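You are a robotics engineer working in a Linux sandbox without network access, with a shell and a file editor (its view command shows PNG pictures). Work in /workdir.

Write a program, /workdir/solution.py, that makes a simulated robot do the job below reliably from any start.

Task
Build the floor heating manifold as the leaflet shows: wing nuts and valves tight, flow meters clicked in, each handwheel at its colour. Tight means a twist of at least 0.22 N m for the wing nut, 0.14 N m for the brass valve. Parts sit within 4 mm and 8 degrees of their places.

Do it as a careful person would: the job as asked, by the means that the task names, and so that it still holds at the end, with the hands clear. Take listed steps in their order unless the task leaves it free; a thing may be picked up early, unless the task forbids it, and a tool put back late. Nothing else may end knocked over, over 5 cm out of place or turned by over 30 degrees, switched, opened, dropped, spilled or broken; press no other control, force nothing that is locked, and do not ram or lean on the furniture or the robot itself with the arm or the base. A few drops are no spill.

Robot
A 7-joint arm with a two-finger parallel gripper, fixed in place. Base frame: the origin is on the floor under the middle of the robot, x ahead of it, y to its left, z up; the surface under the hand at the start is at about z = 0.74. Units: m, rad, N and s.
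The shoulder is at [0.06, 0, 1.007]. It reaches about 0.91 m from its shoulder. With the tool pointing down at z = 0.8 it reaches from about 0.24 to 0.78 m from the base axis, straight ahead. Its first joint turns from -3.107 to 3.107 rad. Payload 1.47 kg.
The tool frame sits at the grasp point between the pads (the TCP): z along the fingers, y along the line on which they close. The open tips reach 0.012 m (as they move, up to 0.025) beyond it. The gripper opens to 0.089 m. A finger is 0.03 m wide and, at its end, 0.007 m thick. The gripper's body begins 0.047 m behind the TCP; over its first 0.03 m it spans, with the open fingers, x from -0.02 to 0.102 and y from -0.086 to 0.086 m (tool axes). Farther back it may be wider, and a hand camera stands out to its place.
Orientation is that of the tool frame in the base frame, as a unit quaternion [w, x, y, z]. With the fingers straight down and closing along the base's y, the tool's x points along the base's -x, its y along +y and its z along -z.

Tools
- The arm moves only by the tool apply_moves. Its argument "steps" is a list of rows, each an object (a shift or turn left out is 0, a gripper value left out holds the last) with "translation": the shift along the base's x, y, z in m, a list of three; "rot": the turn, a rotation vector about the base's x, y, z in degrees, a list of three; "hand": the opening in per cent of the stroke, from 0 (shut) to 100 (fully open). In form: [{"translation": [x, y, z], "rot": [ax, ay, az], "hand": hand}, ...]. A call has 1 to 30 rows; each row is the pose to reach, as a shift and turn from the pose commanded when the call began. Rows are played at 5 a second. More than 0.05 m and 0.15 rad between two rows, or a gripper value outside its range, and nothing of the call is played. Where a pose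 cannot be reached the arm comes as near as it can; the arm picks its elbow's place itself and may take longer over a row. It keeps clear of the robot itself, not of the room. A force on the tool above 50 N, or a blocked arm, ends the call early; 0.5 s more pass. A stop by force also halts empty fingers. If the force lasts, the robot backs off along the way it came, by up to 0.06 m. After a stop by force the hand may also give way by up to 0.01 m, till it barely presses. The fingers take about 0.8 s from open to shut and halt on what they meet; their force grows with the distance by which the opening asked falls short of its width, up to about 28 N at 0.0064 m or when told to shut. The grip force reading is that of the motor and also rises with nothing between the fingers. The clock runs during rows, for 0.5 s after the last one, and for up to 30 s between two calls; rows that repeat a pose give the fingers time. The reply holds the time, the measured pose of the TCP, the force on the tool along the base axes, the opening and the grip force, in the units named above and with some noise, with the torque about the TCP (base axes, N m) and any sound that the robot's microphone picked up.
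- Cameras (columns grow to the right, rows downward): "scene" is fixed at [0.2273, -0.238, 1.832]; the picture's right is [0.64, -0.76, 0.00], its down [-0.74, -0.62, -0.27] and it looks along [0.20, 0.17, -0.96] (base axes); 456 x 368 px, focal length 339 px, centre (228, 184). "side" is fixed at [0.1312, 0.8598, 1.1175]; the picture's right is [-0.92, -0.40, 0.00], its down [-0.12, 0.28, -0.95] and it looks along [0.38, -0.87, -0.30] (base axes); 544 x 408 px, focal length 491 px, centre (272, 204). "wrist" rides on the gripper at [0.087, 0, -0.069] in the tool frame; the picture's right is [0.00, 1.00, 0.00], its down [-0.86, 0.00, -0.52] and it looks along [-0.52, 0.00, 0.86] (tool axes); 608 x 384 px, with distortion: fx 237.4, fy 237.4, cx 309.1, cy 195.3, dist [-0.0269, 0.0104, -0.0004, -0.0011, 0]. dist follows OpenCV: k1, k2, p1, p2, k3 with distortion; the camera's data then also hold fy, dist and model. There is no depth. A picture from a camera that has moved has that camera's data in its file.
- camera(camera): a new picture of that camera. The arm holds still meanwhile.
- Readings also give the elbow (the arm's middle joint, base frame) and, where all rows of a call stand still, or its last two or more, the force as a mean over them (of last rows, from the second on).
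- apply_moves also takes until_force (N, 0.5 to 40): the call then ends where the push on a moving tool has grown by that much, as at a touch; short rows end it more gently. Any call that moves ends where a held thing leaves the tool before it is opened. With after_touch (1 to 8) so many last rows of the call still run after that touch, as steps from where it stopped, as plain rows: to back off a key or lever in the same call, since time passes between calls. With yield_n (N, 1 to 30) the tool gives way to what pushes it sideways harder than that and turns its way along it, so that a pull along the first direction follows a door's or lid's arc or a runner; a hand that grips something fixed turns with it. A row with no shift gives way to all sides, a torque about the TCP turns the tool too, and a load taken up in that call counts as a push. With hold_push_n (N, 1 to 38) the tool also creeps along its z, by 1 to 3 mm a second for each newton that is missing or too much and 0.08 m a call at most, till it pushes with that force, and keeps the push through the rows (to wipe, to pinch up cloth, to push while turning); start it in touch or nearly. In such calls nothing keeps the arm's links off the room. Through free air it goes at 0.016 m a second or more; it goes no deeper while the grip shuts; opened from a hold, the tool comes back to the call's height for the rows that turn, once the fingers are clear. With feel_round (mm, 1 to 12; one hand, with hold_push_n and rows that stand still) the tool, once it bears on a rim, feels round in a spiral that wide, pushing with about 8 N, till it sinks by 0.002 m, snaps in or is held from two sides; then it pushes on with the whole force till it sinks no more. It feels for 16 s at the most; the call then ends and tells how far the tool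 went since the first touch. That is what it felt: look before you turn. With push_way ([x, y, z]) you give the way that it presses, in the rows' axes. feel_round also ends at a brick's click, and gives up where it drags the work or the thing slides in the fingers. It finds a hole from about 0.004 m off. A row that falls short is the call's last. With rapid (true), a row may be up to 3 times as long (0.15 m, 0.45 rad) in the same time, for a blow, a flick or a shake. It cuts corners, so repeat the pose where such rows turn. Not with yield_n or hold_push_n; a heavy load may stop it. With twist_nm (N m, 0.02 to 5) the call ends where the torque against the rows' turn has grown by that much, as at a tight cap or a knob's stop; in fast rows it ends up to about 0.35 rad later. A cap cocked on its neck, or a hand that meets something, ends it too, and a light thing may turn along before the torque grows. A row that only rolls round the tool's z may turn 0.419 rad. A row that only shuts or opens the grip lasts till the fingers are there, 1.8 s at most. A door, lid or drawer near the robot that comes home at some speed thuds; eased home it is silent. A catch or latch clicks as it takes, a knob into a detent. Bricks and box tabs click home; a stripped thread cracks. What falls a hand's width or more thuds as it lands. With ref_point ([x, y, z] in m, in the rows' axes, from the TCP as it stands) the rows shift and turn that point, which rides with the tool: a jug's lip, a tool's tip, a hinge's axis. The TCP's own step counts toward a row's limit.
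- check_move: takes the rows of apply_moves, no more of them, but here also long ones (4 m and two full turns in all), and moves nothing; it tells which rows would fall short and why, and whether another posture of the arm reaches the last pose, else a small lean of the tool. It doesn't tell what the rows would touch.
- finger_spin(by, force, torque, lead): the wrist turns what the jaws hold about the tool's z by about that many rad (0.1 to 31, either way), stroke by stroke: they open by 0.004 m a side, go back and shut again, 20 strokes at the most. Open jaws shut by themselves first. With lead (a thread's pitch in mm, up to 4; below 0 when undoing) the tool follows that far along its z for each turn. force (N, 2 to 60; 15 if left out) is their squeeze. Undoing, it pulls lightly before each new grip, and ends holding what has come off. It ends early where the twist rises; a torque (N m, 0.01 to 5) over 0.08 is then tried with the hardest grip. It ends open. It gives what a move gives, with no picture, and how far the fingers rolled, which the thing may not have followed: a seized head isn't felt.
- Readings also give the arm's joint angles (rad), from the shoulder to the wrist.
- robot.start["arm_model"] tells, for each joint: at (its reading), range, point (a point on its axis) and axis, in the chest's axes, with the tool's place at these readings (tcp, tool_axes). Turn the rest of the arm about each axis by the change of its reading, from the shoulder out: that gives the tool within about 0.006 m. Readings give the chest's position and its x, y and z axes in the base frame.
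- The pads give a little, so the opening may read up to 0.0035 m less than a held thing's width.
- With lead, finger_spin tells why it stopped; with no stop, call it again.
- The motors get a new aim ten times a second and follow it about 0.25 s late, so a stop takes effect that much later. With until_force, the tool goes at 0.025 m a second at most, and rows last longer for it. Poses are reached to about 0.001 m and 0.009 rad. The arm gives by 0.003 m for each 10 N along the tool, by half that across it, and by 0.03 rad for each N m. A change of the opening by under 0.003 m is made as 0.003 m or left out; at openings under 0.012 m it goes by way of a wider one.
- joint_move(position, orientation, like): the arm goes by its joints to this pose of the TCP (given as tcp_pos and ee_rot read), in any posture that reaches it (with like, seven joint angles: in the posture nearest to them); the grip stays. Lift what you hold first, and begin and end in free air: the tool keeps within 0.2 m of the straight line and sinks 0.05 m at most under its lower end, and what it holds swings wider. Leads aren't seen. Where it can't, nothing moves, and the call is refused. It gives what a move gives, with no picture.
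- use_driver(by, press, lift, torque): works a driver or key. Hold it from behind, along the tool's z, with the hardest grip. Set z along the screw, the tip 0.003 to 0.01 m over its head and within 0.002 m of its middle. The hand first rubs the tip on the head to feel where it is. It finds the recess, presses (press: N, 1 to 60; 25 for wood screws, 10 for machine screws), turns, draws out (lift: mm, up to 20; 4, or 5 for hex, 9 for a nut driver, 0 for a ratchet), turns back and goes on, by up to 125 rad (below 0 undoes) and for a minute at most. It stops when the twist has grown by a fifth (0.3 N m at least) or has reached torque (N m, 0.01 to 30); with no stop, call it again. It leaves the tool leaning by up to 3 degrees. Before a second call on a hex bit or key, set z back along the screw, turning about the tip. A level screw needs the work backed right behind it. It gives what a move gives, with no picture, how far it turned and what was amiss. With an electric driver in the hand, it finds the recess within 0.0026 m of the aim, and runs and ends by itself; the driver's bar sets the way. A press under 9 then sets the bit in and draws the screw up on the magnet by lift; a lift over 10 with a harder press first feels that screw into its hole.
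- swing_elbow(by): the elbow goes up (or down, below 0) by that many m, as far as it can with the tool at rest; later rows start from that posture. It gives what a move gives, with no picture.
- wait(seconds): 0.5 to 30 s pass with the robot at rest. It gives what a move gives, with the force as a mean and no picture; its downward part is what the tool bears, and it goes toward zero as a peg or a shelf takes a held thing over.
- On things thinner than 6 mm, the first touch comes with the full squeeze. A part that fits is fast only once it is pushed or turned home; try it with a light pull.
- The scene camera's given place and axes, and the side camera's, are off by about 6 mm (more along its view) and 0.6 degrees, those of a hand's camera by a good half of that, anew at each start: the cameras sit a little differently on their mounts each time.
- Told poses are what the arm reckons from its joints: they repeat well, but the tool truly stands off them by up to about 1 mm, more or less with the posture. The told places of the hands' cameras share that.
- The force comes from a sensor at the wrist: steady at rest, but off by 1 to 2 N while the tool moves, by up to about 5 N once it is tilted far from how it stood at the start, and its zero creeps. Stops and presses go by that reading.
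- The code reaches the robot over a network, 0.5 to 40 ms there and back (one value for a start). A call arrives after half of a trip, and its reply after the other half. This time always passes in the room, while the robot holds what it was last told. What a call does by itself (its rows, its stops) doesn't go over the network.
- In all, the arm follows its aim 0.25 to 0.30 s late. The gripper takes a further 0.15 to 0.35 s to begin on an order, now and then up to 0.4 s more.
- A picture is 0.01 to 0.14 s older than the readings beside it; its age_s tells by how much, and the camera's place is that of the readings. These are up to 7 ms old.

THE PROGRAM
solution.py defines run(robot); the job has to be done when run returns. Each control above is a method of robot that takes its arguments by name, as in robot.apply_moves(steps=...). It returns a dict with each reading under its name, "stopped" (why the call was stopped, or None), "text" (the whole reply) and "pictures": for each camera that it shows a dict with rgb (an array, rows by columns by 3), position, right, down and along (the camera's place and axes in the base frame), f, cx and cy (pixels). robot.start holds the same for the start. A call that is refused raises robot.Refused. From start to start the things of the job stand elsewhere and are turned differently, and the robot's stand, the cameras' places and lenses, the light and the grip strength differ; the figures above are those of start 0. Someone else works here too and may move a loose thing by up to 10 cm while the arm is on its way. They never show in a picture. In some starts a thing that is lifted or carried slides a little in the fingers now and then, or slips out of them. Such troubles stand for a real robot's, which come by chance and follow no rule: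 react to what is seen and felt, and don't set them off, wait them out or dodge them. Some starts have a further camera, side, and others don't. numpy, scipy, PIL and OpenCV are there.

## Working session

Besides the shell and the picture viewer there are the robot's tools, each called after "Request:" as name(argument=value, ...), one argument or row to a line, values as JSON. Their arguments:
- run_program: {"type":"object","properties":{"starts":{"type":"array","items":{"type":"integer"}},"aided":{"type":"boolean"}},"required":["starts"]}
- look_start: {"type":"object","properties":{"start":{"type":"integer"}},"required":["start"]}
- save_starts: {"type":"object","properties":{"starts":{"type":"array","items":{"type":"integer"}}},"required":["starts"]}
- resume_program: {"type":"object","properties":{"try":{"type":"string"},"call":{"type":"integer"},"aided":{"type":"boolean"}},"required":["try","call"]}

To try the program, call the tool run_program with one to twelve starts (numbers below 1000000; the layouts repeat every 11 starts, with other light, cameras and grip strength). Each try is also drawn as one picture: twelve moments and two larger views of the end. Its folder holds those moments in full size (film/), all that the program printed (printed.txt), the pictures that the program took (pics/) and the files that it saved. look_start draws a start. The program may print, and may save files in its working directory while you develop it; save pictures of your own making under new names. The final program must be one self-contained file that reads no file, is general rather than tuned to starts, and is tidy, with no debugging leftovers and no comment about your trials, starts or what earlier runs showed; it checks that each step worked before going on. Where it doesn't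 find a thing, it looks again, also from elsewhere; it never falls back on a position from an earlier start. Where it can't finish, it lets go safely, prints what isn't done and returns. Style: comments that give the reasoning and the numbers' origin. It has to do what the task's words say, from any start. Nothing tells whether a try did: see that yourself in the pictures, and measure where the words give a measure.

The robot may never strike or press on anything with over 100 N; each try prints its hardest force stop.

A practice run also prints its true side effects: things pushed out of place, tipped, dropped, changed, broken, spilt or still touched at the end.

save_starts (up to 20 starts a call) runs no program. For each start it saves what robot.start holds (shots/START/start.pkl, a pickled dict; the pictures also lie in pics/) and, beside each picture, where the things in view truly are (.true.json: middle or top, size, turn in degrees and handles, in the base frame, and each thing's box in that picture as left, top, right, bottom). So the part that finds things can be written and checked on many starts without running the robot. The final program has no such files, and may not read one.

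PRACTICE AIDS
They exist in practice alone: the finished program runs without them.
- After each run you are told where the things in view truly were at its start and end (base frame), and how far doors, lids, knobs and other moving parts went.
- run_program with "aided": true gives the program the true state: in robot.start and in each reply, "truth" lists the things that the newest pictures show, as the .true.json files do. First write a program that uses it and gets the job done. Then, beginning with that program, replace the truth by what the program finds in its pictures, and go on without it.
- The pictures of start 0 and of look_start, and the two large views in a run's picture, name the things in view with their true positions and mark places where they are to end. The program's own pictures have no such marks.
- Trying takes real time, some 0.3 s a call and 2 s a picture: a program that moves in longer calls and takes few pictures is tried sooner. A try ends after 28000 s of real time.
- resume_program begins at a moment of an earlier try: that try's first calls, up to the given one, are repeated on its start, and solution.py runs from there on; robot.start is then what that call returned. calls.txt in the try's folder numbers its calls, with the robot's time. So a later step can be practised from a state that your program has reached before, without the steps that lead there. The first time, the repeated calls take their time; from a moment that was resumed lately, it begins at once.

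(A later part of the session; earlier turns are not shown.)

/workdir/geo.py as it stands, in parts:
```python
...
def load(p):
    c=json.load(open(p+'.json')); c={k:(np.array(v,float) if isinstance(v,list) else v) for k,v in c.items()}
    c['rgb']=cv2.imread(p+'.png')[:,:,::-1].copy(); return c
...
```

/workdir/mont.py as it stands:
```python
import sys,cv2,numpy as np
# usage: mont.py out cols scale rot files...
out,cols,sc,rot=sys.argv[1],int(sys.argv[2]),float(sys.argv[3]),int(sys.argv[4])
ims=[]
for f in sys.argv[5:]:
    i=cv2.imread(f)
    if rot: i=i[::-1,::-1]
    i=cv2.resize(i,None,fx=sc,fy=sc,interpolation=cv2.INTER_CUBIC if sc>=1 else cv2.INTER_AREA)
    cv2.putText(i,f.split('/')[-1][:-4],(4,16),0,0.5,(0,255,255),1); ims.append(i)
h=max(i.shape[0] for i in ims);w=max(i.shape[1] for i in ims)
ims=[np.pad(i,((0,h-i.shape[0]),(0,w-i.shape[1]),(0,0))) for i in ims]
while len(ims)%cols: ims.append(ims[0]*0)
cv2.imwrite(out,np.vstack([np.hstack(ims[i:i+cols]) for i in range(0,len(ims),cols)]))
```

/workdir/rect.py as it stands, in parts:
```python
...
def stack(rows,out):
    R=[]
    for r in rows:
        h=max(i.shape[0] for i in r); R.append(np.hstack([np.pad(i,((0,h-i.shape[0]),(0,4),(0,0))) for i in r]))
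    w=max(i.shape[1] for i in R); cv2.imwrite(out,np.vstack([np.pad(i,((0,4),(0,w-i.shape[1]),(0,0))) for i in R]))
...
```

View /workdir/v/a.png

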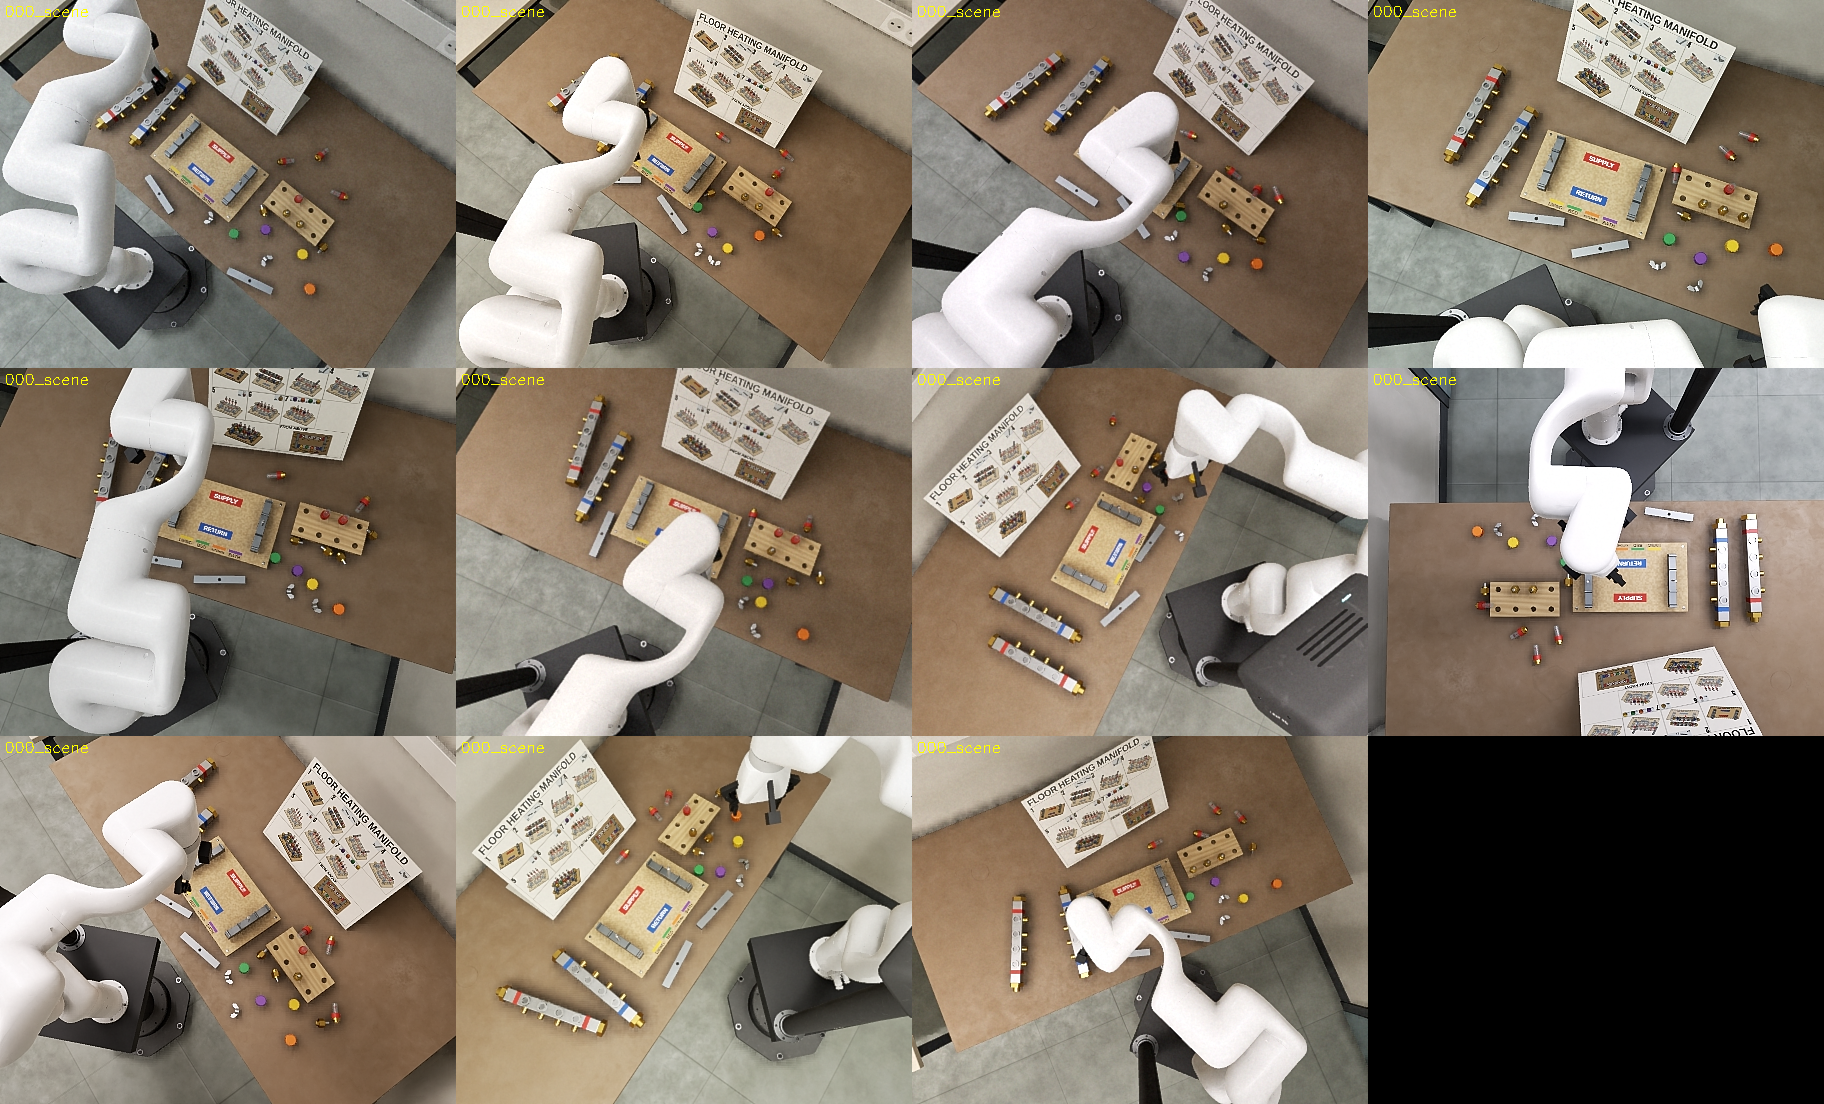

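View /workdir/v/b.png

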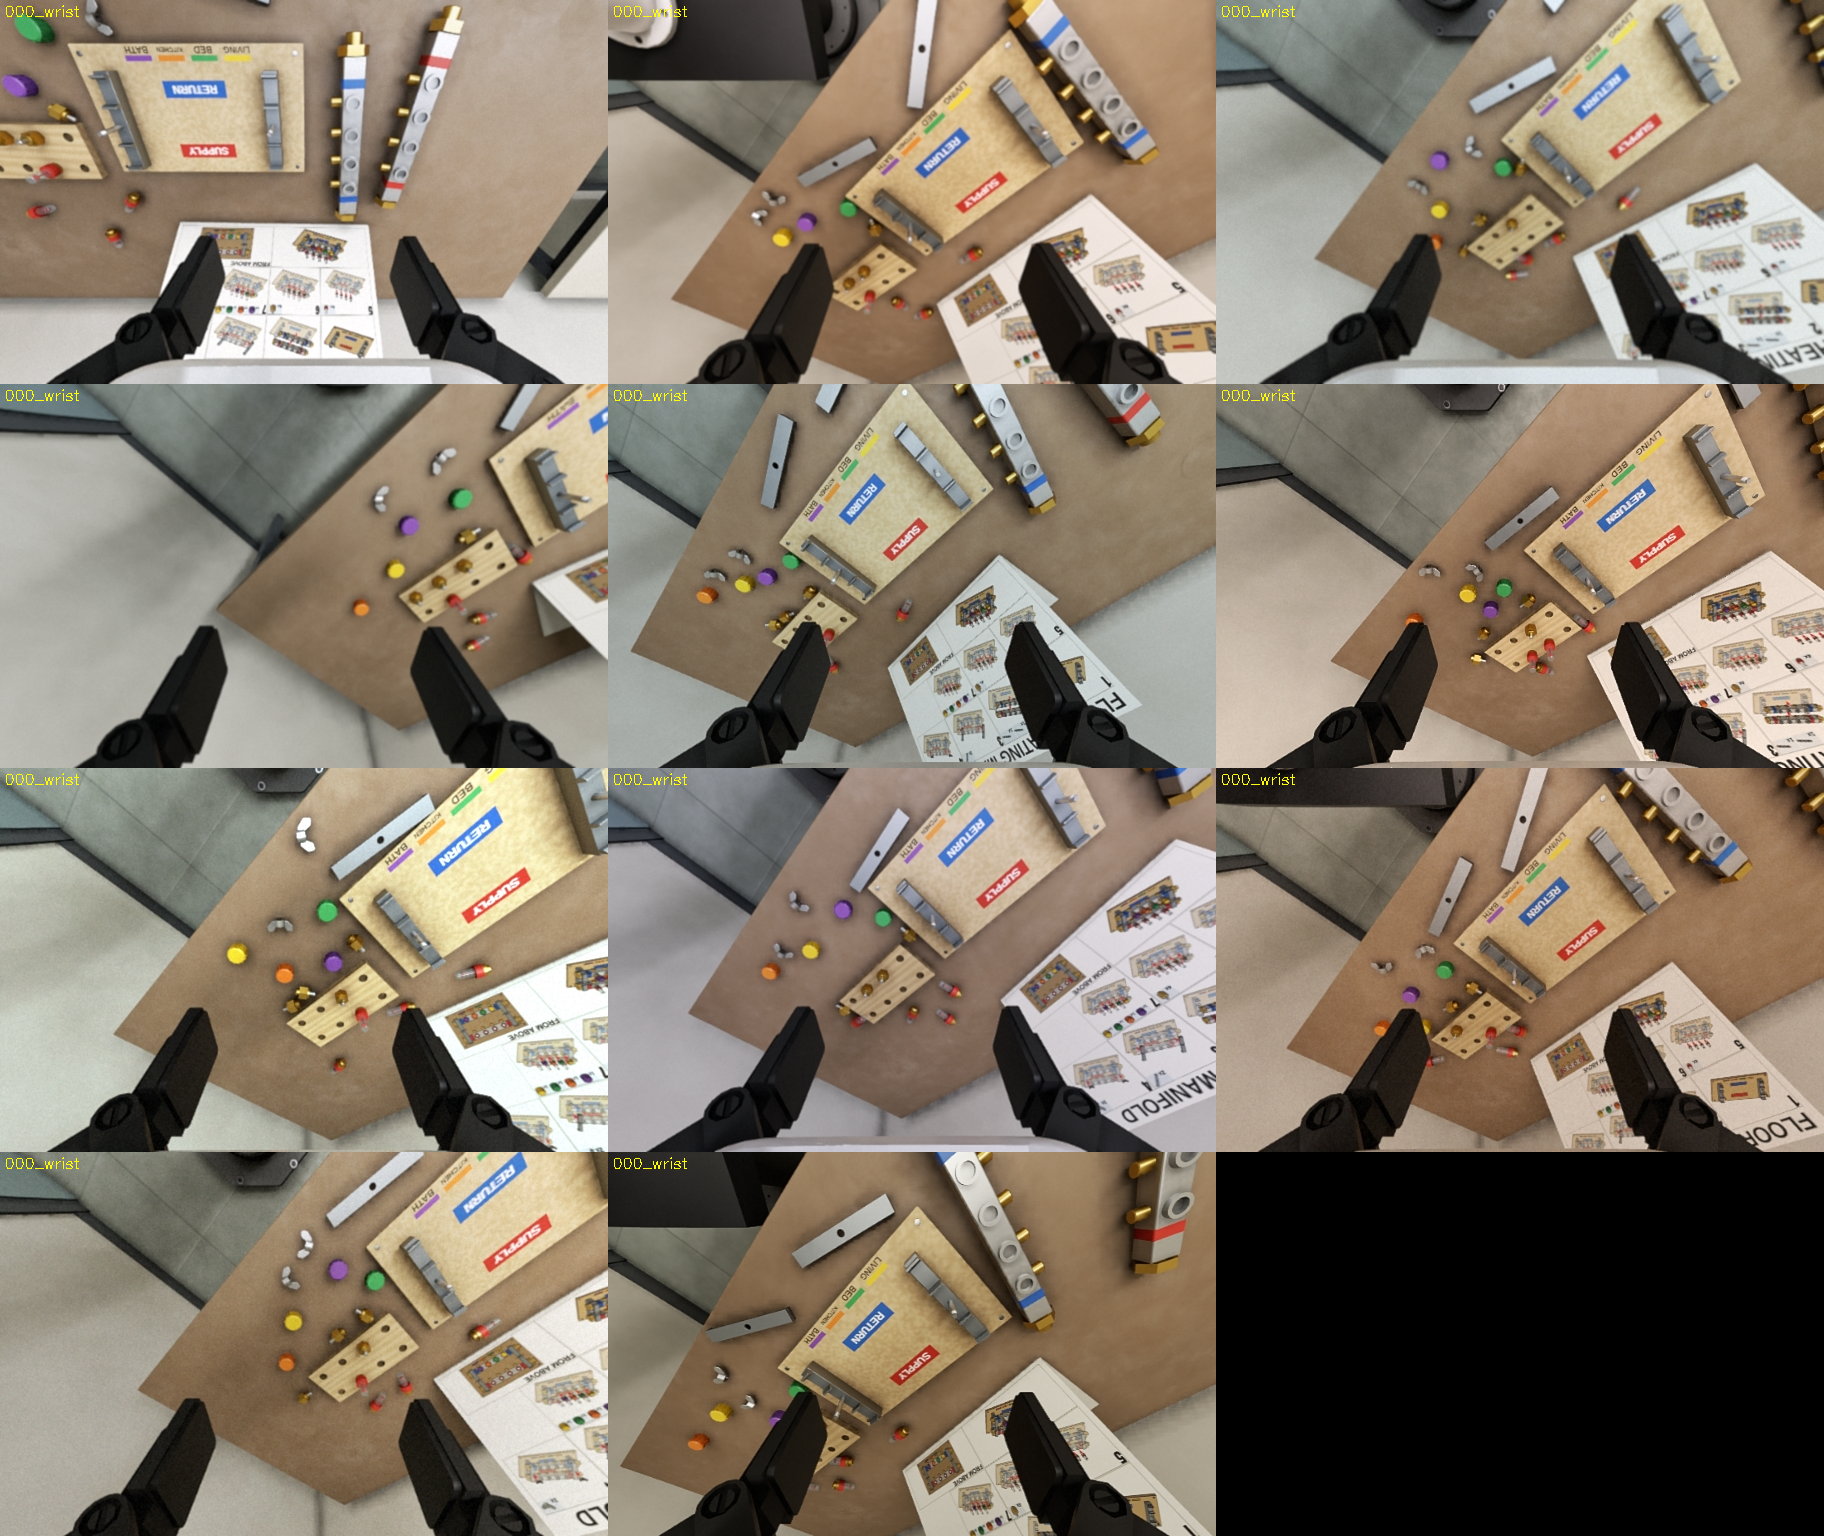

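```bash
mkdir -p /workdir/src; cd /workdir/src; cat > a_core.py <<'E'
import cv2
import numpy as np
from scipy.ndimage import map_coordinates
from scipy.optimize import least_squares
from scipy.spatial.transform import Rotation

MM, DEG = 0.001, np.pi / 180
X, Y, Z = np.eye(3)


class Trouble(Exception):
    """A step did not work; the caller looks again and retries, or gives up."""


# ---------------------------------------------------------------- geometry

def turn(vector):
    """The rotation matrix of a rotation vector."""
    return cv2.Rodrigues(np.asarray(vector, float))[0]


def turn_vector(R):
    return Rotation.from_matrix(R).as_rotvec()


def unit(v):
    return v / np.linalg.norm(v)


def heading(v):
    return np.arctan2(v[1], v[0])


def wrap(angle, period=2 * np.pi):
    return (angle + period / 2) % period - period / 2


class Pose:
    """A rigid frame: axes R (as columns) and origin p."""

    def __init__(self, R=np.eye(3), p=(0, 0, 0)):
        self.R, self.p = np.array(R, float), np.array(p, float)

    def __matmul__(self, other):
        return Pose(self.R @ other.R, self(other.p))

    def __call__(self, points):
        return np.asarray(points) @ self.R.T + self.p

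    def inv(self):
        return Pose(self.R.T, -self.p @ self.R)

    def shifted(self, by):
        return Pose(self.R, self.p + by)

    def turned(self, vector, about=None):
        about, R = self.p if about is None else about, turn(vector)
        return Pose(R @ self.R, about + R @ (self.p - about))

    def back(self, distance):
        """This tool pose, drawn back along its fingers."""
        return self.shifted(-distance * self.R[:, 2])


def tool_axes(azimuth, tilt=0.0):
    """Fingers down, the hand camera looking toward the azimuth; a tilt above 0 points the fingers that way too."""
    return turn(Z * azimuth) @ turn(-Y * tilt) @ np.diag([-1.0, 1, -1])


def tool_pose(reply):
    w, x, y, z = reply["ee_rot"]
    return Pose(Rotation.from_quat([x, y, z, w]).as_matrix(), reply["tcp_pos"])


class Kinematics:
    """The arm's model from robot.start, to know reach and posture before a move is asked for."""

    def __init__(self, start):
        model = start["arm_model"]
        chest = Pose(np.array(start["chest axes"]).T, start["chest position"])
        self.at = np.array(model["at"])
        self.low, self.high = np.array(model["range"]).T
        self.points = chest(model["point"])
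        self.axes = np.array([chest.R @ unit(np.array(a)) for a in model["axis"]])
        self.tool = chest @ Pose(np.array(model["tool_axes"]).T, model["tcp"])
        self.cross = np.array([np.cross(np.eye(3), a) for a in self.axes])

    def forward(self, q):
        """The tool's pose, and a point and the direction of each joint's axis."""
        d = (q - self.at)[:, None, None]
        turns = np.eye(3) + np.sin(d) * self.cross + (1 - np.cos(d)) * (self.cross @ self.cross)
        R, t, points, axes = np.eye(3), np.zeros(3), np.empty((7, 3)), np.empty((7, 3))
        for i in range(7):
            points[i], axes[i] = R @ self.points[i] + t, R @ self.axes[i]
            R = R @ turns[i]
            t = points[i] - R @ self.points[i]
        return Pose(R, t) @ self.tool, points, axes

    def solve(self, pose):
        """Joint angles with the elbow up (third joint near 0), or None where the pose is out of reach."""
        q = np.array([heading(pose.p - self.points[0]), 0.2, 0, 1.8, 0, 1.4, 0])
        for _ in range(40):
            tool, points, axes = self.forward(q)
            miss = np.r_[pose.p - tool.p, 0.3 * turn_vector(pose.R @ tool.R.T), -0.01 * q[2]]
            J = np.vstack([np.cross(axes, tool.p - points).T, 0.3 * axes.T, 0.01 * np.eye(7)[2]])
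            step = np.linalg.solve(J.T @ J + 1e-4 * np.eye(7), J.T @ miss)
            q = q + step * min(1, 0.5 / np.abs(step).max())
            q[6] = wrap(q[6])
            q[:6] = np.clip(q[:6], self.low[:6] + 0.05, self.high[:6] - 0.05)
            if np.abs(step).max() < 1e-3:
                break
        return q if np.linalg.norm(miss[:6]) < 1.5 * MM and self.low[6] + 0.03 < q[6] < self.high[6] - 0.03 else None
E
cat > b_view.py <<'E'


# ---------------------------------------------------------------- pictures

class View:
    """A picture with its camera. The mount is the hand camera's true place within its told one."""

    def __init__(self, picture, mount, tool=None, opening=0.0):
        self.rgb = np.asarray(picture["rgb"], np.float32)
        self.told = Pose(np.array([picture["right"], picture["down"], picture["along"]]).T, picture["position"])
        self.camera = self.told @ mount
        self.f = np.array([picture["f"], picture.get("fy", picture["f"])])
        self.centre = np.array([picture["cx"], picture["cy"]])
        self.dist = np.array(picture.get("dist", np.zeros(5)), float)
        self.tool, self.opening = tool, opening

    def project(self, points):
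        """Pixels of base-frame points; what lies behind or far beside the camera lands outside the picture."""
        c = (points - self.camera.p) @ self.camera.R
        n = np.clip(c[..., :2] / np.maximum(c[..., 2:], 1e-4), -2.5, 2.5)
        x, y = n[..., 0], n[..., 1]
        r2 = x * x + y * y
        k1, k2, p1, p2, k3 = self.dist
        radial = 1 + r2 * (k1 + r2 * (k2 + r2 * k3))
        bent = np.stack([x * radial + 2 * p1 * x * y + p2 * (r2 + 2 * x * x),
                         y * radial + 2 * p2 * x * y + p1 * (r2 + 2 * y * y)], -1)
        return np.where(r2[..., None] < 3.2, bent, n) * self.f + self.centre

    def on_level(self, pixels, z):
        """Where the rays of these pixels meet the level z."""
        K = np.array([[self.f[0], 0, self.centre[0]], [0, self.f[1], self.centre[1]], [0, 0, 1]])
        n = cv2.undistortPoints(np.asarray(pixels, float).reshape(-1, 1, 2), K, self.dist)[:, 0]
        rays = np.c_[n, np.ones(len(n))] @ self.camera.R.T
        return self.camera.p + rays * ((z - self.camera.p[2]) / np.minimum(rays[:, 2], -1e-3))[:, None]

    def sample(self, image, points, outside=0.0):
        """The image's values at base-frame points, given as a two-dimensional array of points."""
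        return cv2.remap(image, self.project(points).astype(np.float32), None, cv2.INTER_LINEAR, borderValue=outside)


def log_colour(rgb):
    """Red over green, blue over green and brightness, as logarithms: a colour cast or exposure only shifts them."""
    r, g, b = np.moveaxis(np.log(rgb + 8), -1, 0)
    return np.stack([r - g, b - g, (r + g + b) / 3], -1)


# ---------------------------------------------------------------- the board

# The board's frame: origin on the table under the middle between the studs, x to the right, y to the back.
# Lengths of things are in mm, as measured in the hand camera's pictures.
BOARD_TOP = 12
STATIONS = (-75, -25, 25, 75)
BAR_ROW = 52
LABELS = [(0, BAR_ROW, 50, 12.7), (0, -BAR_ROW, 50, 12.7)] + [(x, -97.5, 20, 3.8) for x in STATIONS]


def spot_board(view, table):
    """The board's rough pose from its red and blue label (100 x 25 mm, side by side), or None."""
    step, corner = 2 * MM, np.array([-0.2, -0.9, table + BOARD_TOP * MM])
    rows, columns = np.mgrid[:900, :600]
    colour = log_colour(view.sample(view.rgb, corner + step * np.stack([columns, rows, 0 * rows], -1)))
    red, blue = colour[..., 0], colour[..., 1]
    found = []
    for mask in (red > 0.55) & (blue > -0.35), blue - red > 0.55:
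        mask = cv2.morphologyEx(mask.astype(np.uint8), cv2.MORPH_CLOSE, np.ones((7, 7), np.uint8))
        boxes = [cv2.minAreaRect(c) for c in cv2.findContours(mask, cv2.RETR_EXTERNAL, cv2.CHAIN_APPROX_NONE)[0]]
        found.append([(corner + step * np.r_[middle, 0], angle * DEG + (size[0] < size[1]) * np.pi / 2)
                      for middle, size, angle in boxes if 40 < max(size) < 58 and 6 < min(size) < 18])
    for supply, a in found[0]:
        for flow_back, b in found[1]:
            yaw = heading(supply - flow_back) - np.pi / 2
            if (abs(np.linalg.norm(supply - flow_back) - 2 * BAR_ROW * MM) < 12 * MM
                    and max(abs(wrap(a - yaw, np.pi)), abs(wrap(b - yaw, np.pi))) < 12 * DEG):
                return Pose(turn(Z * yaw), (supply + flow_back) / 2 - Z * BOARD_TOP * MM)
    return None


def find_edges(view, points, tangents, reach):
    """For points on straight edges: the sharpest change of colour within reach (pixels) across each edge.

    Returns which were found, their pixels and the edges' normals in the picture."""
    pixels = view.project(points)
    normals = (view.project(points + tangents * MM) - pixels)[:, ::-1] * [1, -1]
    normals /= np.linalg.norm(normals, axis=1)[:, None] + 1e-9
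    offsets = np.arange(-reach - 1, reach + 1.01, 0.25)
    line = pixels[:, None] + offsets[:, None] * normals[:, None]
    smooth = cv2.GaussianBlur(view.rgb, (0, 0), 0.6)
    profile = np.stack([map_coordinates(smooth[..., k], [line[..., 1], line[..., 0]], cval=0) for k in range(3)], -1)
    change = np.linalg.norm(profile[:, 8:] - profile[:, :-8], axis=2)
    peak = np.clip(change.argmax(1), 1, change.shape[1] - 2)
    before, at, after = (change[np.arange(len(peak)), peak + k] for k in (-1, 0, 1))
    offset = offsets[4 + peak] + 0.125 * (before - after) / (before - 2 * at + after - 1e-9)
    # A dark stretch is a finger or the picture's border.
    found = (at >= np.maximum(before, after)) & (at > 20) & (profile.max(2).min(1) > 70)
    return found, pixels + offset[:, None] * normals, normals


def calibrate(views, board):
    """Fits the board's pose and the hand camera's mount to the labels' edges in views from several sides.

    The told mount is off by several mm, more than the ports and studs allow."""
    points, tangents = [], []
    for x, y, half_x, half_y in LABELS:
        for side in -1, 1:
            for t in np.linspace(-0.85, 0.85, 12):
                points.append((x + t * half_x, y + side * half_y, BOARD_TOP))
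                tangents.append(X)
            for t in np.linspace(-0.6, 0.6, 6 if half_y > 10 else 3):
                points.append((x + side * half_x, y + t * half_y, BOARD_TOP))
                tangents.append(Y)
    points, tangents = np.array(points) * MM, np.array(tangents)

    def unpack(v):
        mount = Pose(turn(v[7:]), v[4:7])
        for view in views:
            view.camera = view.told @ mount
        return board.shifted(v[:3]).turned(Z * v[3]), mount

    def misses(v, edges):
        seen = unpack(v)[0](points)
        across = [((view.project(seen) - pixels) * normals).sum(1)[found]
                  for view, (found, pixels, normals) in zip(views, edges)]
        return np.concatenate(across + [v[4:7] / 0.01, v[7:] / 0.02])

    v = np.zeros(10)
    for reach in 12, 9, 6, 4, 3, 2, 2:
        pose = unpack(v)[0]
        edges = [find_edges(view, pose(points), tangents @ pose.R.T, reach) for view in views]
        v = least_squares(misses, v, args=(edges,), loss="cauchy", f_scale=max(0.5, reach / 4), x_scale=MM).x
    left = np.abs(misses(v, edges))
    if len(left) < 0.4 * len(points) * len(views) or np.median(left) > 0.6:
        raise Trouble("the board's labels do not fit the pictures")
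    return unpack(v)
E
cat > /workdir/t_collect.py <<'E'


CAMERA = Pose(np.array([[0, 1, 0], [-0.856, 0, -0.517], [-0.517, 0, 0.856]]).T, [0.087, 0, -0.069])
def gaze(target, azimuth, tilt, distance):
    R = tool_axes(azimuth, tilt)
    return Pose(R, target - R @ CAMERA(Z * distance))
def run(robot):
    import pickle
    kin = Kinematics(robot.start); log = []
    def jm(pose):
        q = kin.solve(pose)
        if q is None: print('no ik', pose.p); return False
        x, y, z, w = Rotation.from_matrix(pose.R).as_quat()
        try: r = robot.joint_move(position=pose.p.tolist(), orientation=[w, x, y, z], like=q.tolist())
        except robot.Refused as e: print('refused', e); return False
        if r['stopped']: print(r['stopped'])
        return True
    def look(tag):
        r = robot.camera(camera='wrist'); log.append((tag, r)); return View(r['pictures']['wrist'], Pose())
    board = None
    for name in 'wrist', 'scene':
        board = board or spot_board(View(robot.start['pictures'][name], Pose()), 0.74)
    if board is None: print('no board'); return
    out = heading(board.p); views = []
    for az, tilt, d in (180, -31, 0.3), (180, 0, 0.24), (110, -5, 0.22), (45, -20, 0.26), (250, -5, 0.22), (315, -20, 0.26):
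        if jm(gaze(board((0, -0.02, 0.012)), out + az * DEG, tilt * DEG, d)):
            views.append(look('cal'))
            if len(views) == 1: board = spot_board(views[0], 0.74) or board
    try: board, mount = calibrate(views, board)
    except Trouble as e: print(e); mount = Pose()
    print(board.p.round(4), round(heading(board.R[:, 0]) / DEG, 2), (mount.p / MM).round(1), (turn_vector(mount.R) / DEG).round(2))
    for u, v in (-0.33, 0), (0, -0.12), (0.3, -0.12), (0.36, 0.05), (0.15, 0.12):
        p = board((u, v, 0))
        if jm(gaze(p, heading(p) + np.pi, -31 * DEG, 0.36)): look('survey')
    for u, v, da in (0.4, -0.16, 0), (0.25, -0.12, 40), (0.25, -0.03, -30), (0.38, 0.0, 0), (0.3, 0.06, 30), (0, -0.18, 0), (-0.27, -0.02, 0):
        p = board((u, v, 0.015))
        if jm(gaze(p, heading(p) + np.pi + da * DEG, -8 * DEG, 0.21)): look('close')
    pickle.dump(dict(log=log, start=robot.start, board=(board.R, board.p), mount=(mount.R, mount.p)), open('log.pkl', 'wb'))
    print('t', log[-1][1]['t'])
E
cd /workdir; cat src/a_core.py src/b_view.py t_collect.py > solution.py
cat > t0.py <<'E'
from solution import *
import pickle
for s in range(11):
    st=pickle.load(open(f'shots/{s}/start.pkl','rb'))
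    o=[]
    for n in 'wrist','scene':
        b=spot_board(View(st['pictures'][n],Pose()),0.74)
        o.append(None if b is None else (b.p.round(3).tolist(),round(heading(b.R[:,0])/DEG,1)))
    k=Kinematics(st); print(s,o,(k.forward(np.array(st['joint angles']))[0].p-st['tcp_pos']).round(4),st['tcp_pos'],st['chest position'],st['pictures']['wrist']['f'])
print(k.low,k.high)
E
python3 t0.py
```

```text
0 [([0.475, 0.041, 0.74], np.float64(-90.0)), ([0.476, 0.048, 0.74], np.float64(-89.5))] [ 0.0003 -0.0002  0.0001] [0.4607, 0.223, 1.0876] [0.0001, -0.0001, 1.0071] 237.4
1 [([0.307, 0.439, 0.74], np.float64(-45.0)), None] [-0.0001 -0.0001  0.0001] [0.2139, 0.3624, 1.05] [0.0, -0.0, 1.007] 237.4
2 [None, None] [0.0004 0.0002 0.0002] [0.373, 0.2742, 1.0946] [0.0003, 0.0001, 1.0069] 237.4
3 [None, ([0.379, 0.347, 0.74], np.float64(-45.4))] [0.0002 0.0003 0.0003] [0.4773, -0.1203, 1.1006] [-0.0, 0.0, 1.007] 237.4
4 [([0.413, 0.328, 0.74], np.float64(-45.4)), ([0.414, 0.319, 0.74], np.float64(-44.6))] [-0.0004 -0.0002 -0.0002] [0.3674, 0.388, 1.1047] [-0.0002, 0.0001, 1.007] 237.4
5 [([0.448, 0.432, 0.74], np.float64(-44.6)), None] [ 0.0002  0.0003 -0.0002] [0.4002, 0.2317, 1.0756] [0.0001, 0.0001, 1.0069] 237.4
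6 [([0.379, 0.362, 0.74], np.float64(-45.0)), None] [-0.0005 -0.     -0.0003] [0.402, 0.1116, 1.0451] [-0.0, 0.0, 1.007] 237.4
7 [([0.344, 0.392, 0.74], np.float64(-45.0)), ([0.346, 0.392, 0.74], np.float64(-46.8))] [-0.0001 -0.      0.0003] [0.3694, 0.2788, 1.1128] [-0.0001, 0.0, 1.007] 237.4
8 [([0.345, 0.395, 0.74], np.float64(-44.6)), ([0.335, 0.391, 0.74], np.float64(-45.0))] [ 0.0003 -0.0003  0.0002] [0.2734, 0.3269, 1.0867] [-0.0002, 0.0, 1.0071] 237.4
9 [([0.306, 0.511, 0.74], np.float64(-45.0)), None] [ 0.0002 -0.0003  0.0003] [0.3776, 0.2098, 1.0963] [0.0001, -0.0002, 1.0069] 237.4
10 [([0.344, 0.398, 0.74], np.float64(-44.6)), None] [-0.0003  0.0003 -0.0005] [0.2243, 0.4411, 1.0213] [0.0, -0.0, 1.007] 237.4
[-3.05433 -2.02458 -3.05433 -0.05236 -3.05433 -1.65806 -3.05433] [3.05433 2.05949 3.05433 3.15905 3.05433 3.10669 3.05433]
```

```bash
cd /workdir; sed -i 's/for mask in (red > 0.55) & (blue > -0.35), blue - red > 0.55:/for mask in (red > 0.35) \& (red + blue > 0.4), blue - red > 0.45:/' src/b_view.py; cat src/a_core.py src/b_view.py t_collect.py > solution.py; python3 t0.py | cut -c1-110
```

```text
0 [([0.474, 0.041, 0.74], np.float64(-90.0)), ([0.476, 0.048, 0.74], np.float64(-90.0))] [ 0.0003 -0.0002  0.0
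1 [([0.307, 0.438, 0.74], np.float64(-45.0)), None] [-0.0001 -0.0001  0.0001] [0.2139, 0.3624, 1.05] [0.0, -0.
2 [([0.378, 0.432, 0.74], np.float64(-45.4)), None] [0.0004 0.0002 0.0002] [0.373, 0.2742, 1.0946] [0.0003, 0.
3 [None, ([0.378, 0.347, 0.74], np.float64(-45.4))] [0.0002 0.0003 0.0003] [0.4773, -0.1203, 1.1006] [-0.0, 0.
4 [([0.413, 0.328, 0.74], np.float64(-45.0)), ([0.414, 0.318, 0.74], np.float64(-44.6))] [-0.0004 -0.0002 -0.0
5 [([0.448, 0.432, 0.74], np.float64(-45.0)), None] [ 0.0002  0.0003 -0.0002] [0.4002, 0.2317, 1.0756] [0.0001
6 [([0.379, 0.362, 0.74], np.float64(-45.0)), None] [-0.0005 -0.     -0.0003] [0.402, 0.1116, 1.0451] [-0.0, 0
7 [([0.343, 0.391, 0.74], np.float64(-45.0)), ([0.346, 0.392, 0.74], np.float64(-46.9))] [-0.0001 -0.      0.0
8 [([0.345, 0.394, 0.74], np.float64(-45.0)), ([0.335, 0.392, 0.74], np.float64(-45.4))] [ 0.0003 -0.0003  0.0
9 [([0.306, 0.511, 0.74], np.float64(-44.6)), None] [ 0.0002 -0.0003  0.0003] [0.3776, 0.2098, 1.0963] [0.0001
10 [([0.344, 0.398, 0.74], np.float64(-45.4)), None] [-0.0003  0.0003 -0.0005] [0.2243, 0.4411, 1.0213] [0.0, 
[-3.05433 -2.02458 -3.05433 -0.05236 -3.05433 -1.65806 -3.05433] [3.05433 2.05949 3.05433 3.15905 3.05433 3.10
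```

Request:
run_program(
  starts=[12,13],
)

```text
start 12: the program ran to its end; ended at 0 s after 0 calls; force stops 0; side effects: none; picture: runs/011_start12/film.png
truly, at the start (base frame, m): blue return bar middle [0.17, 0.593, 0.762], turned 51.0 degrees; red supply bar middle [0.031, 0.766, 0.762], turned -143.0 degrees; clamp strap middle [0.125, 0.365, 0.747], turned 82.0 degrees; clamp strap middle [0.287, 0.224, 0.747], turned 27.0 degrees; yellow handwheel middle [0.447, 0.09, 0.751], turned 125.0 degrees; green handwheel middle [0.374, 0.234, 0.751], turned -154.0 degrees; orange handwheel middle [0.556, 0.116, 0.751], turned 76.0 degrees; purple handwheel middle [0.409, 0.147, 0.751], turned -20.0 degrees; wing nut middle [0.357, 0.098, 0.748], turned -109.0 degrees; wing nut middle [0.398, 0.056, 0.748], turned 141.0 degrees; brass valve middle [0.42, 0.275, 0.751], turned 103.0 degrees; flow meter middle [0.499, 0.472, 0.752], turned 4.0 degrees; brass valve middle [0.532, 0.245, 0.768], turned -45.0 degrees; flow meter middle [0.663, 0.317, 0.752], turned -12.0 degrees; brass valve middle [0.571, 0.207, 0.768], turned -45.0 degrees; flow meter middle [0.613, 0.25, 0.777], turned -45.0 degrees
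truly, at the end (base frame, m): blue return bar middle [0.17, 0.593, 0.762], turned 51.0 degrees; red supply bar middle [0.031, 0.766, 0.762], turned -143.0 degrees; clamp strap middle [0.125, 0.365, 0.747], turned 82.0 degrees; clamp strap middle [0.287, 0.224, 0.747], turned 27.0 degrees; yellow handwheel middle [0.447, 0.09, 0.751], turned 125.0 degrees; green handwheel middle [0.374, 0.234, 0.751], turned -154.0 degrees; orange handwheel middle [0.556, 0.116, 0.751], turned 76.0 degrees; purple handwheel middle [0.409, 0.147, 0.751], turned -20.0 degrees; wing nut middle [0.357, 0.098, 0.748], turned -109.0 degrees; wing nut middle [0.398, 0.056, 0.748], turned 141.0 degrees; brass valve middle [0.42, 0.275, 0.751], turned 103.0 degrees; flow meter middle [0.499, 0.472, 0.752], turned 4.0 degrees; brass valve middle [0.532, 0.245, 0.768], turned -45.0 degrees; flow meter middle [0.663, 0.317, 0.752], turned -12.0 degrees; brass valve middle [0.571, 0.207, 0.768], turned -45.0 degrees; flow meter middle [0.613, 0.25, 0.777], turned -45.0 degrees
no board

start 13: the program crashed; ended at 45 s after 36 calls; force stops 0; side effects: none; picture: runs/011_start13/film.png
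truly, at the start (base frame, m): blue return bar middle [0.212, 0.673, 0.762], turned 45.0 degrees; red supply bar middle [0.044, 0.735, 0.762], turned 36.0 degrees; clamp strap middle [0.173, 0.357, 0.747], turned 48.0 degrees; clamp strap middle [0.331, 0.252, 0.747], turned -154.0 degrees; yellow handwheel middle [0.573, 0.092, 0.751], turned -65.0 degrees; green handwheel middle [0.474, 0.232, 0.751], turned -43.0 degrees; orange handwheel middle [0.665, 0.063, 0.751], turned 60.0 degrees; purple handwheel middle [0.46, 0.112, 0.751], turned 22.0 degrees; wing nut middle [0.437, 0.177, 0.748], turned -156.0 degrees; wing nut middle [0.518, 0.057, 0.748], turned 55.0 degrees; brass valve middle [0.471, 0.266, 0.754], turned 93.0 degrees; flow meter middle [0.544, 0.491, 0.752], turned 106.0 degrees; brass valve middle [0.603, 0.245, 0.768], turned -45.0 degrees; flow meter middle [0.658, 0.343, 0.752], turned -46.0 degrees; brass valve middle [0.602, 0.173, 0.751], turned 28.0 degrees; flow meter middle [0.711, 0.272, 0.759], turned 44.0 degrees
truly, at the end (base frame, m): blue return bar middle [0.212, 0.673, 0.762], turned 45.0 degrees; red supply bar middle [0.044, 0.735, 0.762], turned 36.0 degrees; clamp strap middle [0.173, 0.357, 0.747], turned 48.0 degrees; clamp strap middle [0.331, 0.252, 0.747], turned -154.0 degrees; yellow handwheel middle [0.573, 0.092, 0.751], turned -65.0 degrees; green handwheel middle [0.474, 0.232, 0.751], turned -43.0 degrees; orange handwheel middle [0.665, 0.063, 0.751], turned 60.0 degrees; purple handwheel middle [0.46, 0.112, 0.751], turned 22.0 degrees; wing nut middle [0.437, 0.177, 0.748], turned -156.0 degrees; wing nut middle [0.518, 0.057, 0.748], turned 55.0 degrees; brass valve middle [0.471, 0.266, 0.754],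 turned 93.0 degrees; flow meter middle [0.544, 0.491, 0.752], turned 106.0 degrees; brass valve middle [0.603, 0.245, 0.768], turned -45.0 degrees; flow meter middle [0.658, 0.343, 0.752], turned -46.0 degrees; brass valve middle [0.602, 0.173, 0.751], turned 28.0 degrees; flow meter middle [0.711, 0.272, 0.759], turned 44.0 degrees
[0.3709 0.4342 0.7419] -45.38 [-0.1  1.3 16.2] [0.17 0.13 0.21]
Traceback (most recent call last):
  File "solution.py", line 284, in run
    print('t', log[-1][1]['t'])
               ~~~~~~~~~~^^^^^
KeyError: 't'
```

```bash
cd /workdir; ls runs/011_start13 runs/011_start13/pics | tr '\n' ' '; cat runs/011_start13/calls.txt | tr '\n' ';'; python3 mont.py v/a.png 3 1 0 runs/011_start12/pics/000_wrist.png runs/011_start12/pics/000_scene.png $(ls runs/011_start13/pics/*wrist.png | head -10); python3 -c "
import pickle; d=pickle.load(open('runs/011_start13/log.pkl','rb')); r=d['log'][0][1]; print(r.keys(), r['text'], {k:v for k,v in r['pictures']['wrist'].items() if k!='rgb'})"
```

```text
runs/011_start13: calls.txt film film.png log.pkl pics printed.txt solution.py  runs/011_start13/pics: 000_scene.json 000_scene.png 000_side.json 000_side.png 000_wrist.json 000_wrist.png 002_wrist.json 002_wrist.png 005_wrist.json 005_wrist.png 007_wrist.json 007_wrist.png 009_wrist.json 009_wrist.png 012_wrist.json 012_wrist.png 014_wrist.json 014_wrist.png 017_wrist.json 017_wrist.png 019_wrist.json 019_wrist.png 021_wrist.json 021_wrist.png 024_wrist.json 024_wrist.png 026_wrist.json 026_wrist.png 028_wrist.json 028_wrist.png 031_wrist.json 031_wrist.png 033_wrist.json 033_wrist.png 035_wrist.json 035_wrist.png 038_wrist.json 038_wrist.png 040_wrist.json 040_wrist.png 042_wrist.json 042_wrist.png 1 3.9 s joint_move;2 3.9 s camera;3 5.6 s joint_move;4 5.6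 s camera;5 7.9 s joint_move;6 7.9 s camera;7 10.1 s joint_move;8 10.1 s camera;9 15.1 s joint_move;10 15.2 s camera;11 17.4 s joint_move;12 17.4 s camera;13 22.0 s joint_move;14 22.1 s camera;15 24.0 s joint_move;16 24.1 s camera;17 26.5 s joint_move;18 26.5 s camera;19 28.1 s joint_move;20 28.2 s camera;21 29.3 s joint_move;22 29.4 s camera;23 30.8 s joint_move;24 30.9 s camera;25 33.4 s joint_move;26 33.4 s camera;27 35.8 s joint_move;28 35.9 s camera;29 38.2 s joint_move;30 38.2 s camera;31 40.5 s joint_move;32 40.5 s camera;33 42.5 s joint_move;34 42.5 s camera;35 44.5 s joint_move;36 44.5 s camera;dict_keys(['stopped', 'text', 'taken', 'pictures']) taken {'position': array([0.3647, 0.4213, 1.0529]), 'right': array([ 0.7519, -0.6592, -0.0017]), 'down': array([-6.592e-01, -7.519e-01,  6.000e-04]), 'along': array([-1.7e-03,  7.0e-04, -1.0e+00]), 'f': 237.4, 'cx': 309.1, 'cy': 195.3, 'fy': 237.4, 'dist': array([-0.0269,  0.0104, -0.0004, -0.0011,  0.    ]), 'model': 'radial', 'age_s': 0.024}
```

View /workdir/v/a.png

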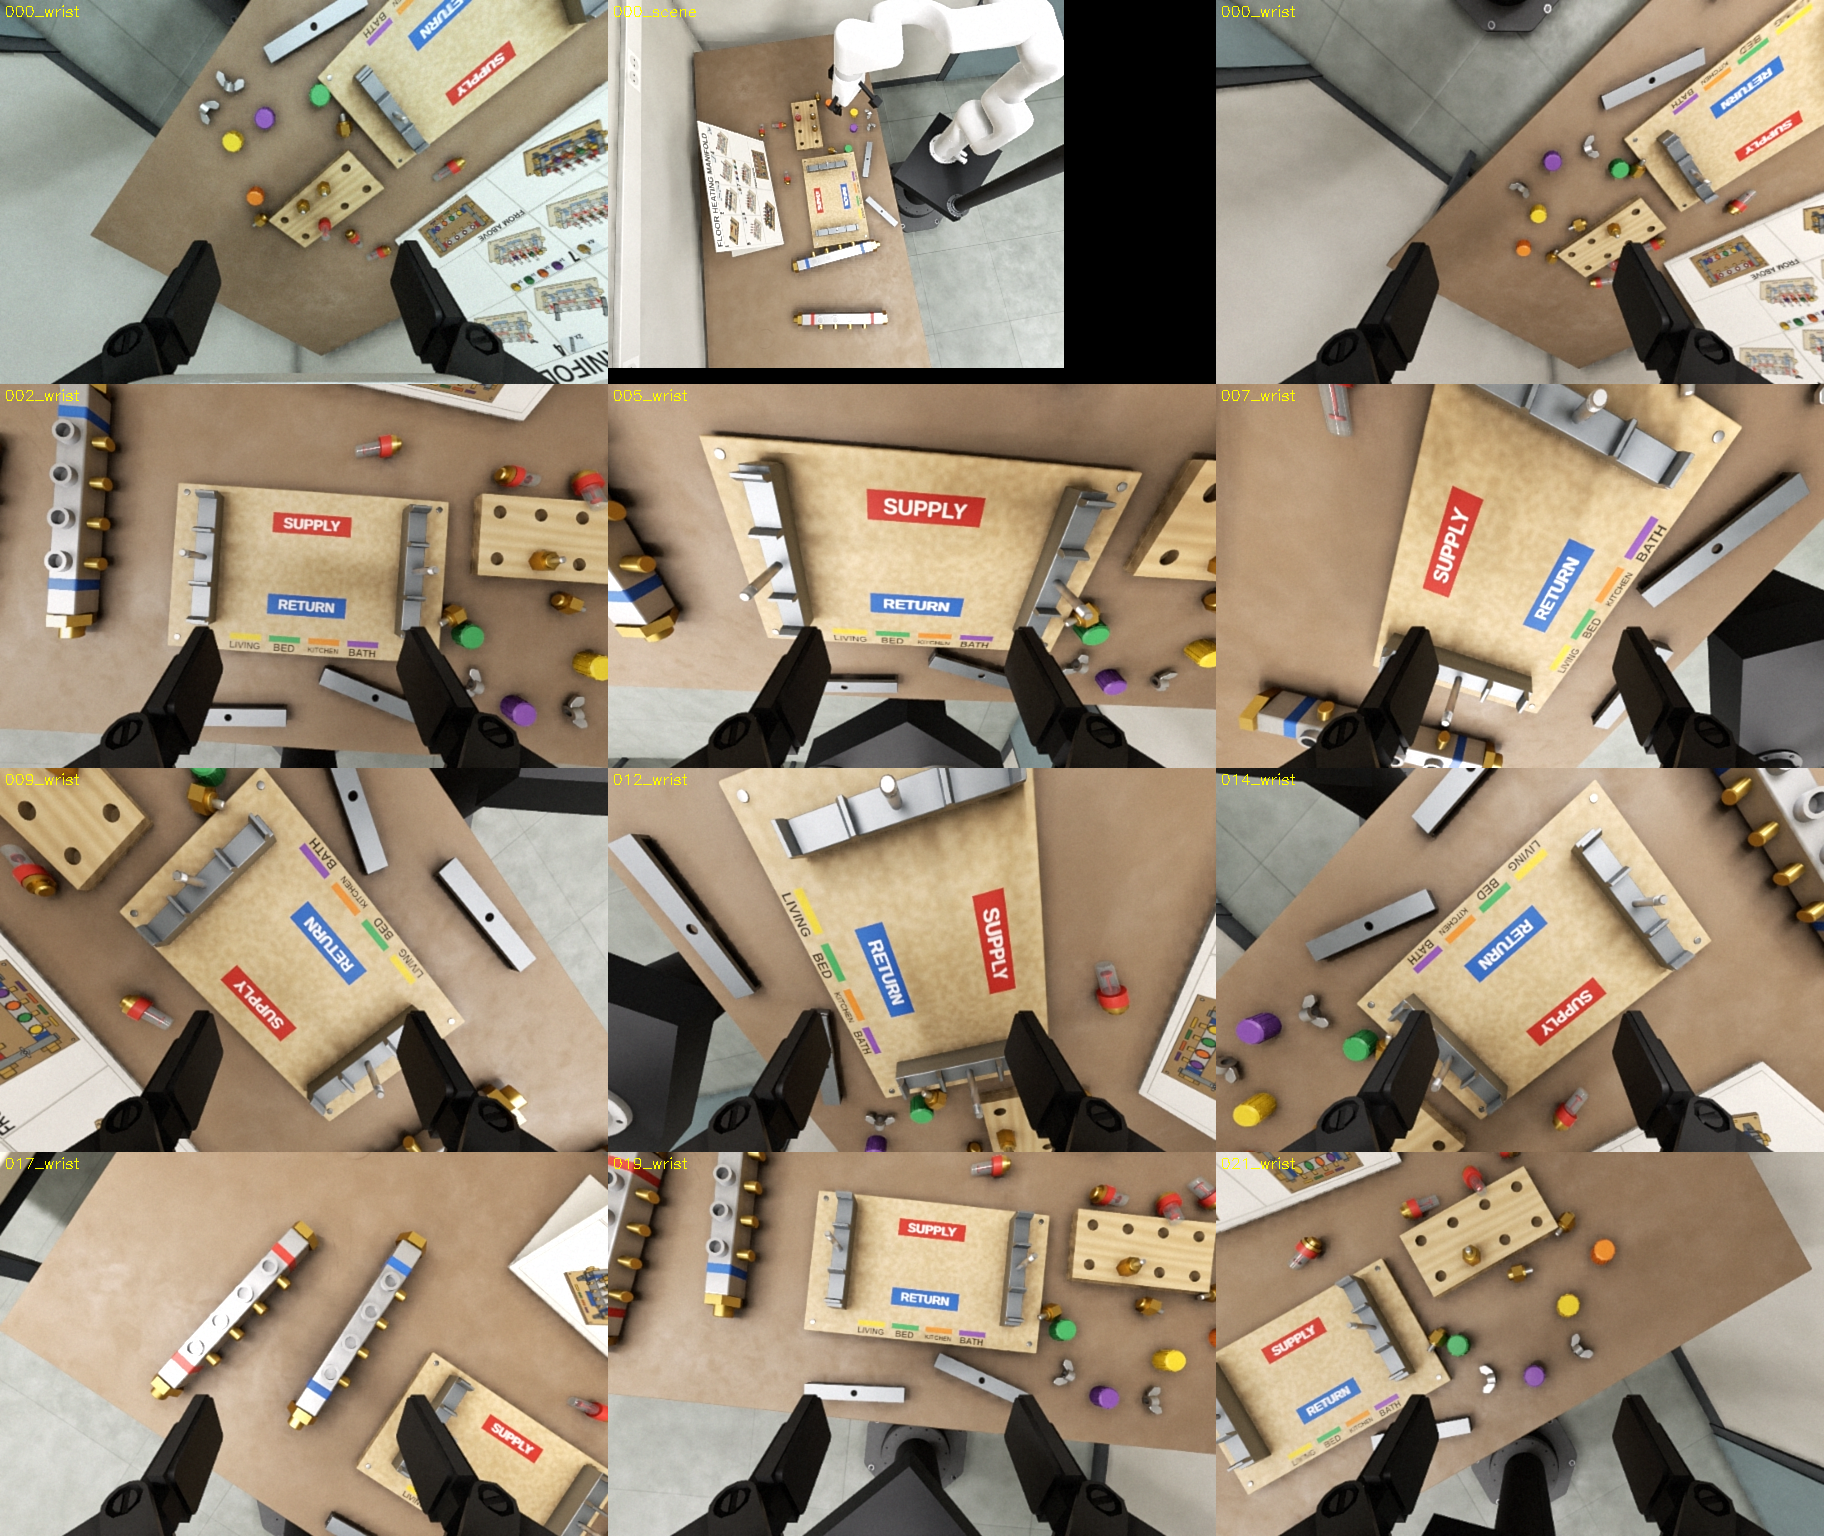

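```bash
cd /workdir; cat > t1.py <<'E'
from solution import *
import pickle
def tipcheck(v,tool,w,mount):
    v.camera=v.told@mount
    tip=0.012-0.04204+np.sqrt(0.055**2-(0.035465-(0.0889-w)/2)**2)
    P=np.array([[x,s*(w/2+t),z] for s in(-1,1) for x,t,z in((.015,0,tip),(.015,.007,tip),(-.015,0,tip),(.015,0,tip-.03))])
    return v.project(tool(P))
ims=[]
for s in list(range(11))+[13]:
    st=pickle.load(open(f'shots/{s}/start.pkl','rb')) if s<11 else pickle.load(open('runs/011_start13/log.pkl','rb'))['start']
    v=View(st['pictures']['wrist'],Pose()); T=tool_pose(st); c=T.inv()@v.told
    print(s,(c.p*1000).round(1),c.R[:,2].round(3),st['opening'])
    im=cv2.resize(st['pictures']['wrist']['rgb'][200:330,150:460,::-1],None,fx=2,fy=2,interpolation=cv2.INTER_CUBIC)
    for m,col in [(Pose(),(0,0,255))]+([(Pose(*pickle.load(open('runs/011_start13/log.pkl','rb'))['mount']),(0,255,0))] if s==13 else []):
        for p in tipcheck(v,T,st['opening'],m): cv2.circle(im,tuple(((p-[150,200]+.5)*2).astype(int)),2,col,-1)
    ims.append(im)
cv2.imwrite('v/a.png',np.vstack([np.hstack(ims[i:i+3]) for i in range(0,12,3)]))
E
python3 t1.py
```

```text
0 [ 85.9   0.3 -69.5] [-0.516  0.     0.856] 0.0888
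1 [ 87.2  -0.4 -69.7] [-0.518  0.     0.856] 0.0889
2 [ 86.3   1.2 -69.5] [-0.516 -0.002  0.857] 0.0888
3 [ 86.    0.7 -69.4] [-0.518 -0.002  0.855] 0.0888
4 [ 86.1   0.5 -69.5] [-0.516  0.001  0.857] 0.089
5 [ 87.4  -0.2 -69.5] [-0.518 -0.     0.856] 0.0888
6 [ 86.1   0.7 -69.4] [-0.517 -0.001  0.856] 0.0888
7 [ 86.2  -0.8 -69.4] [-0.516  0.     0.856] 0.0887
8 [ 86.2   1.  -69.5] [-0.518 -0.001  0.856] 0.0888
9 [ 87.9  -0.2 -69.6] [-0.517  0.     0.856] 0.0888
10 [ 86.3   0.6 -69.6] [-0.518 -0.     0.856] 0.0888
13 [ 87.4   0.1 -69.3] [-0.516  0.001  0.857] 0.0889
```

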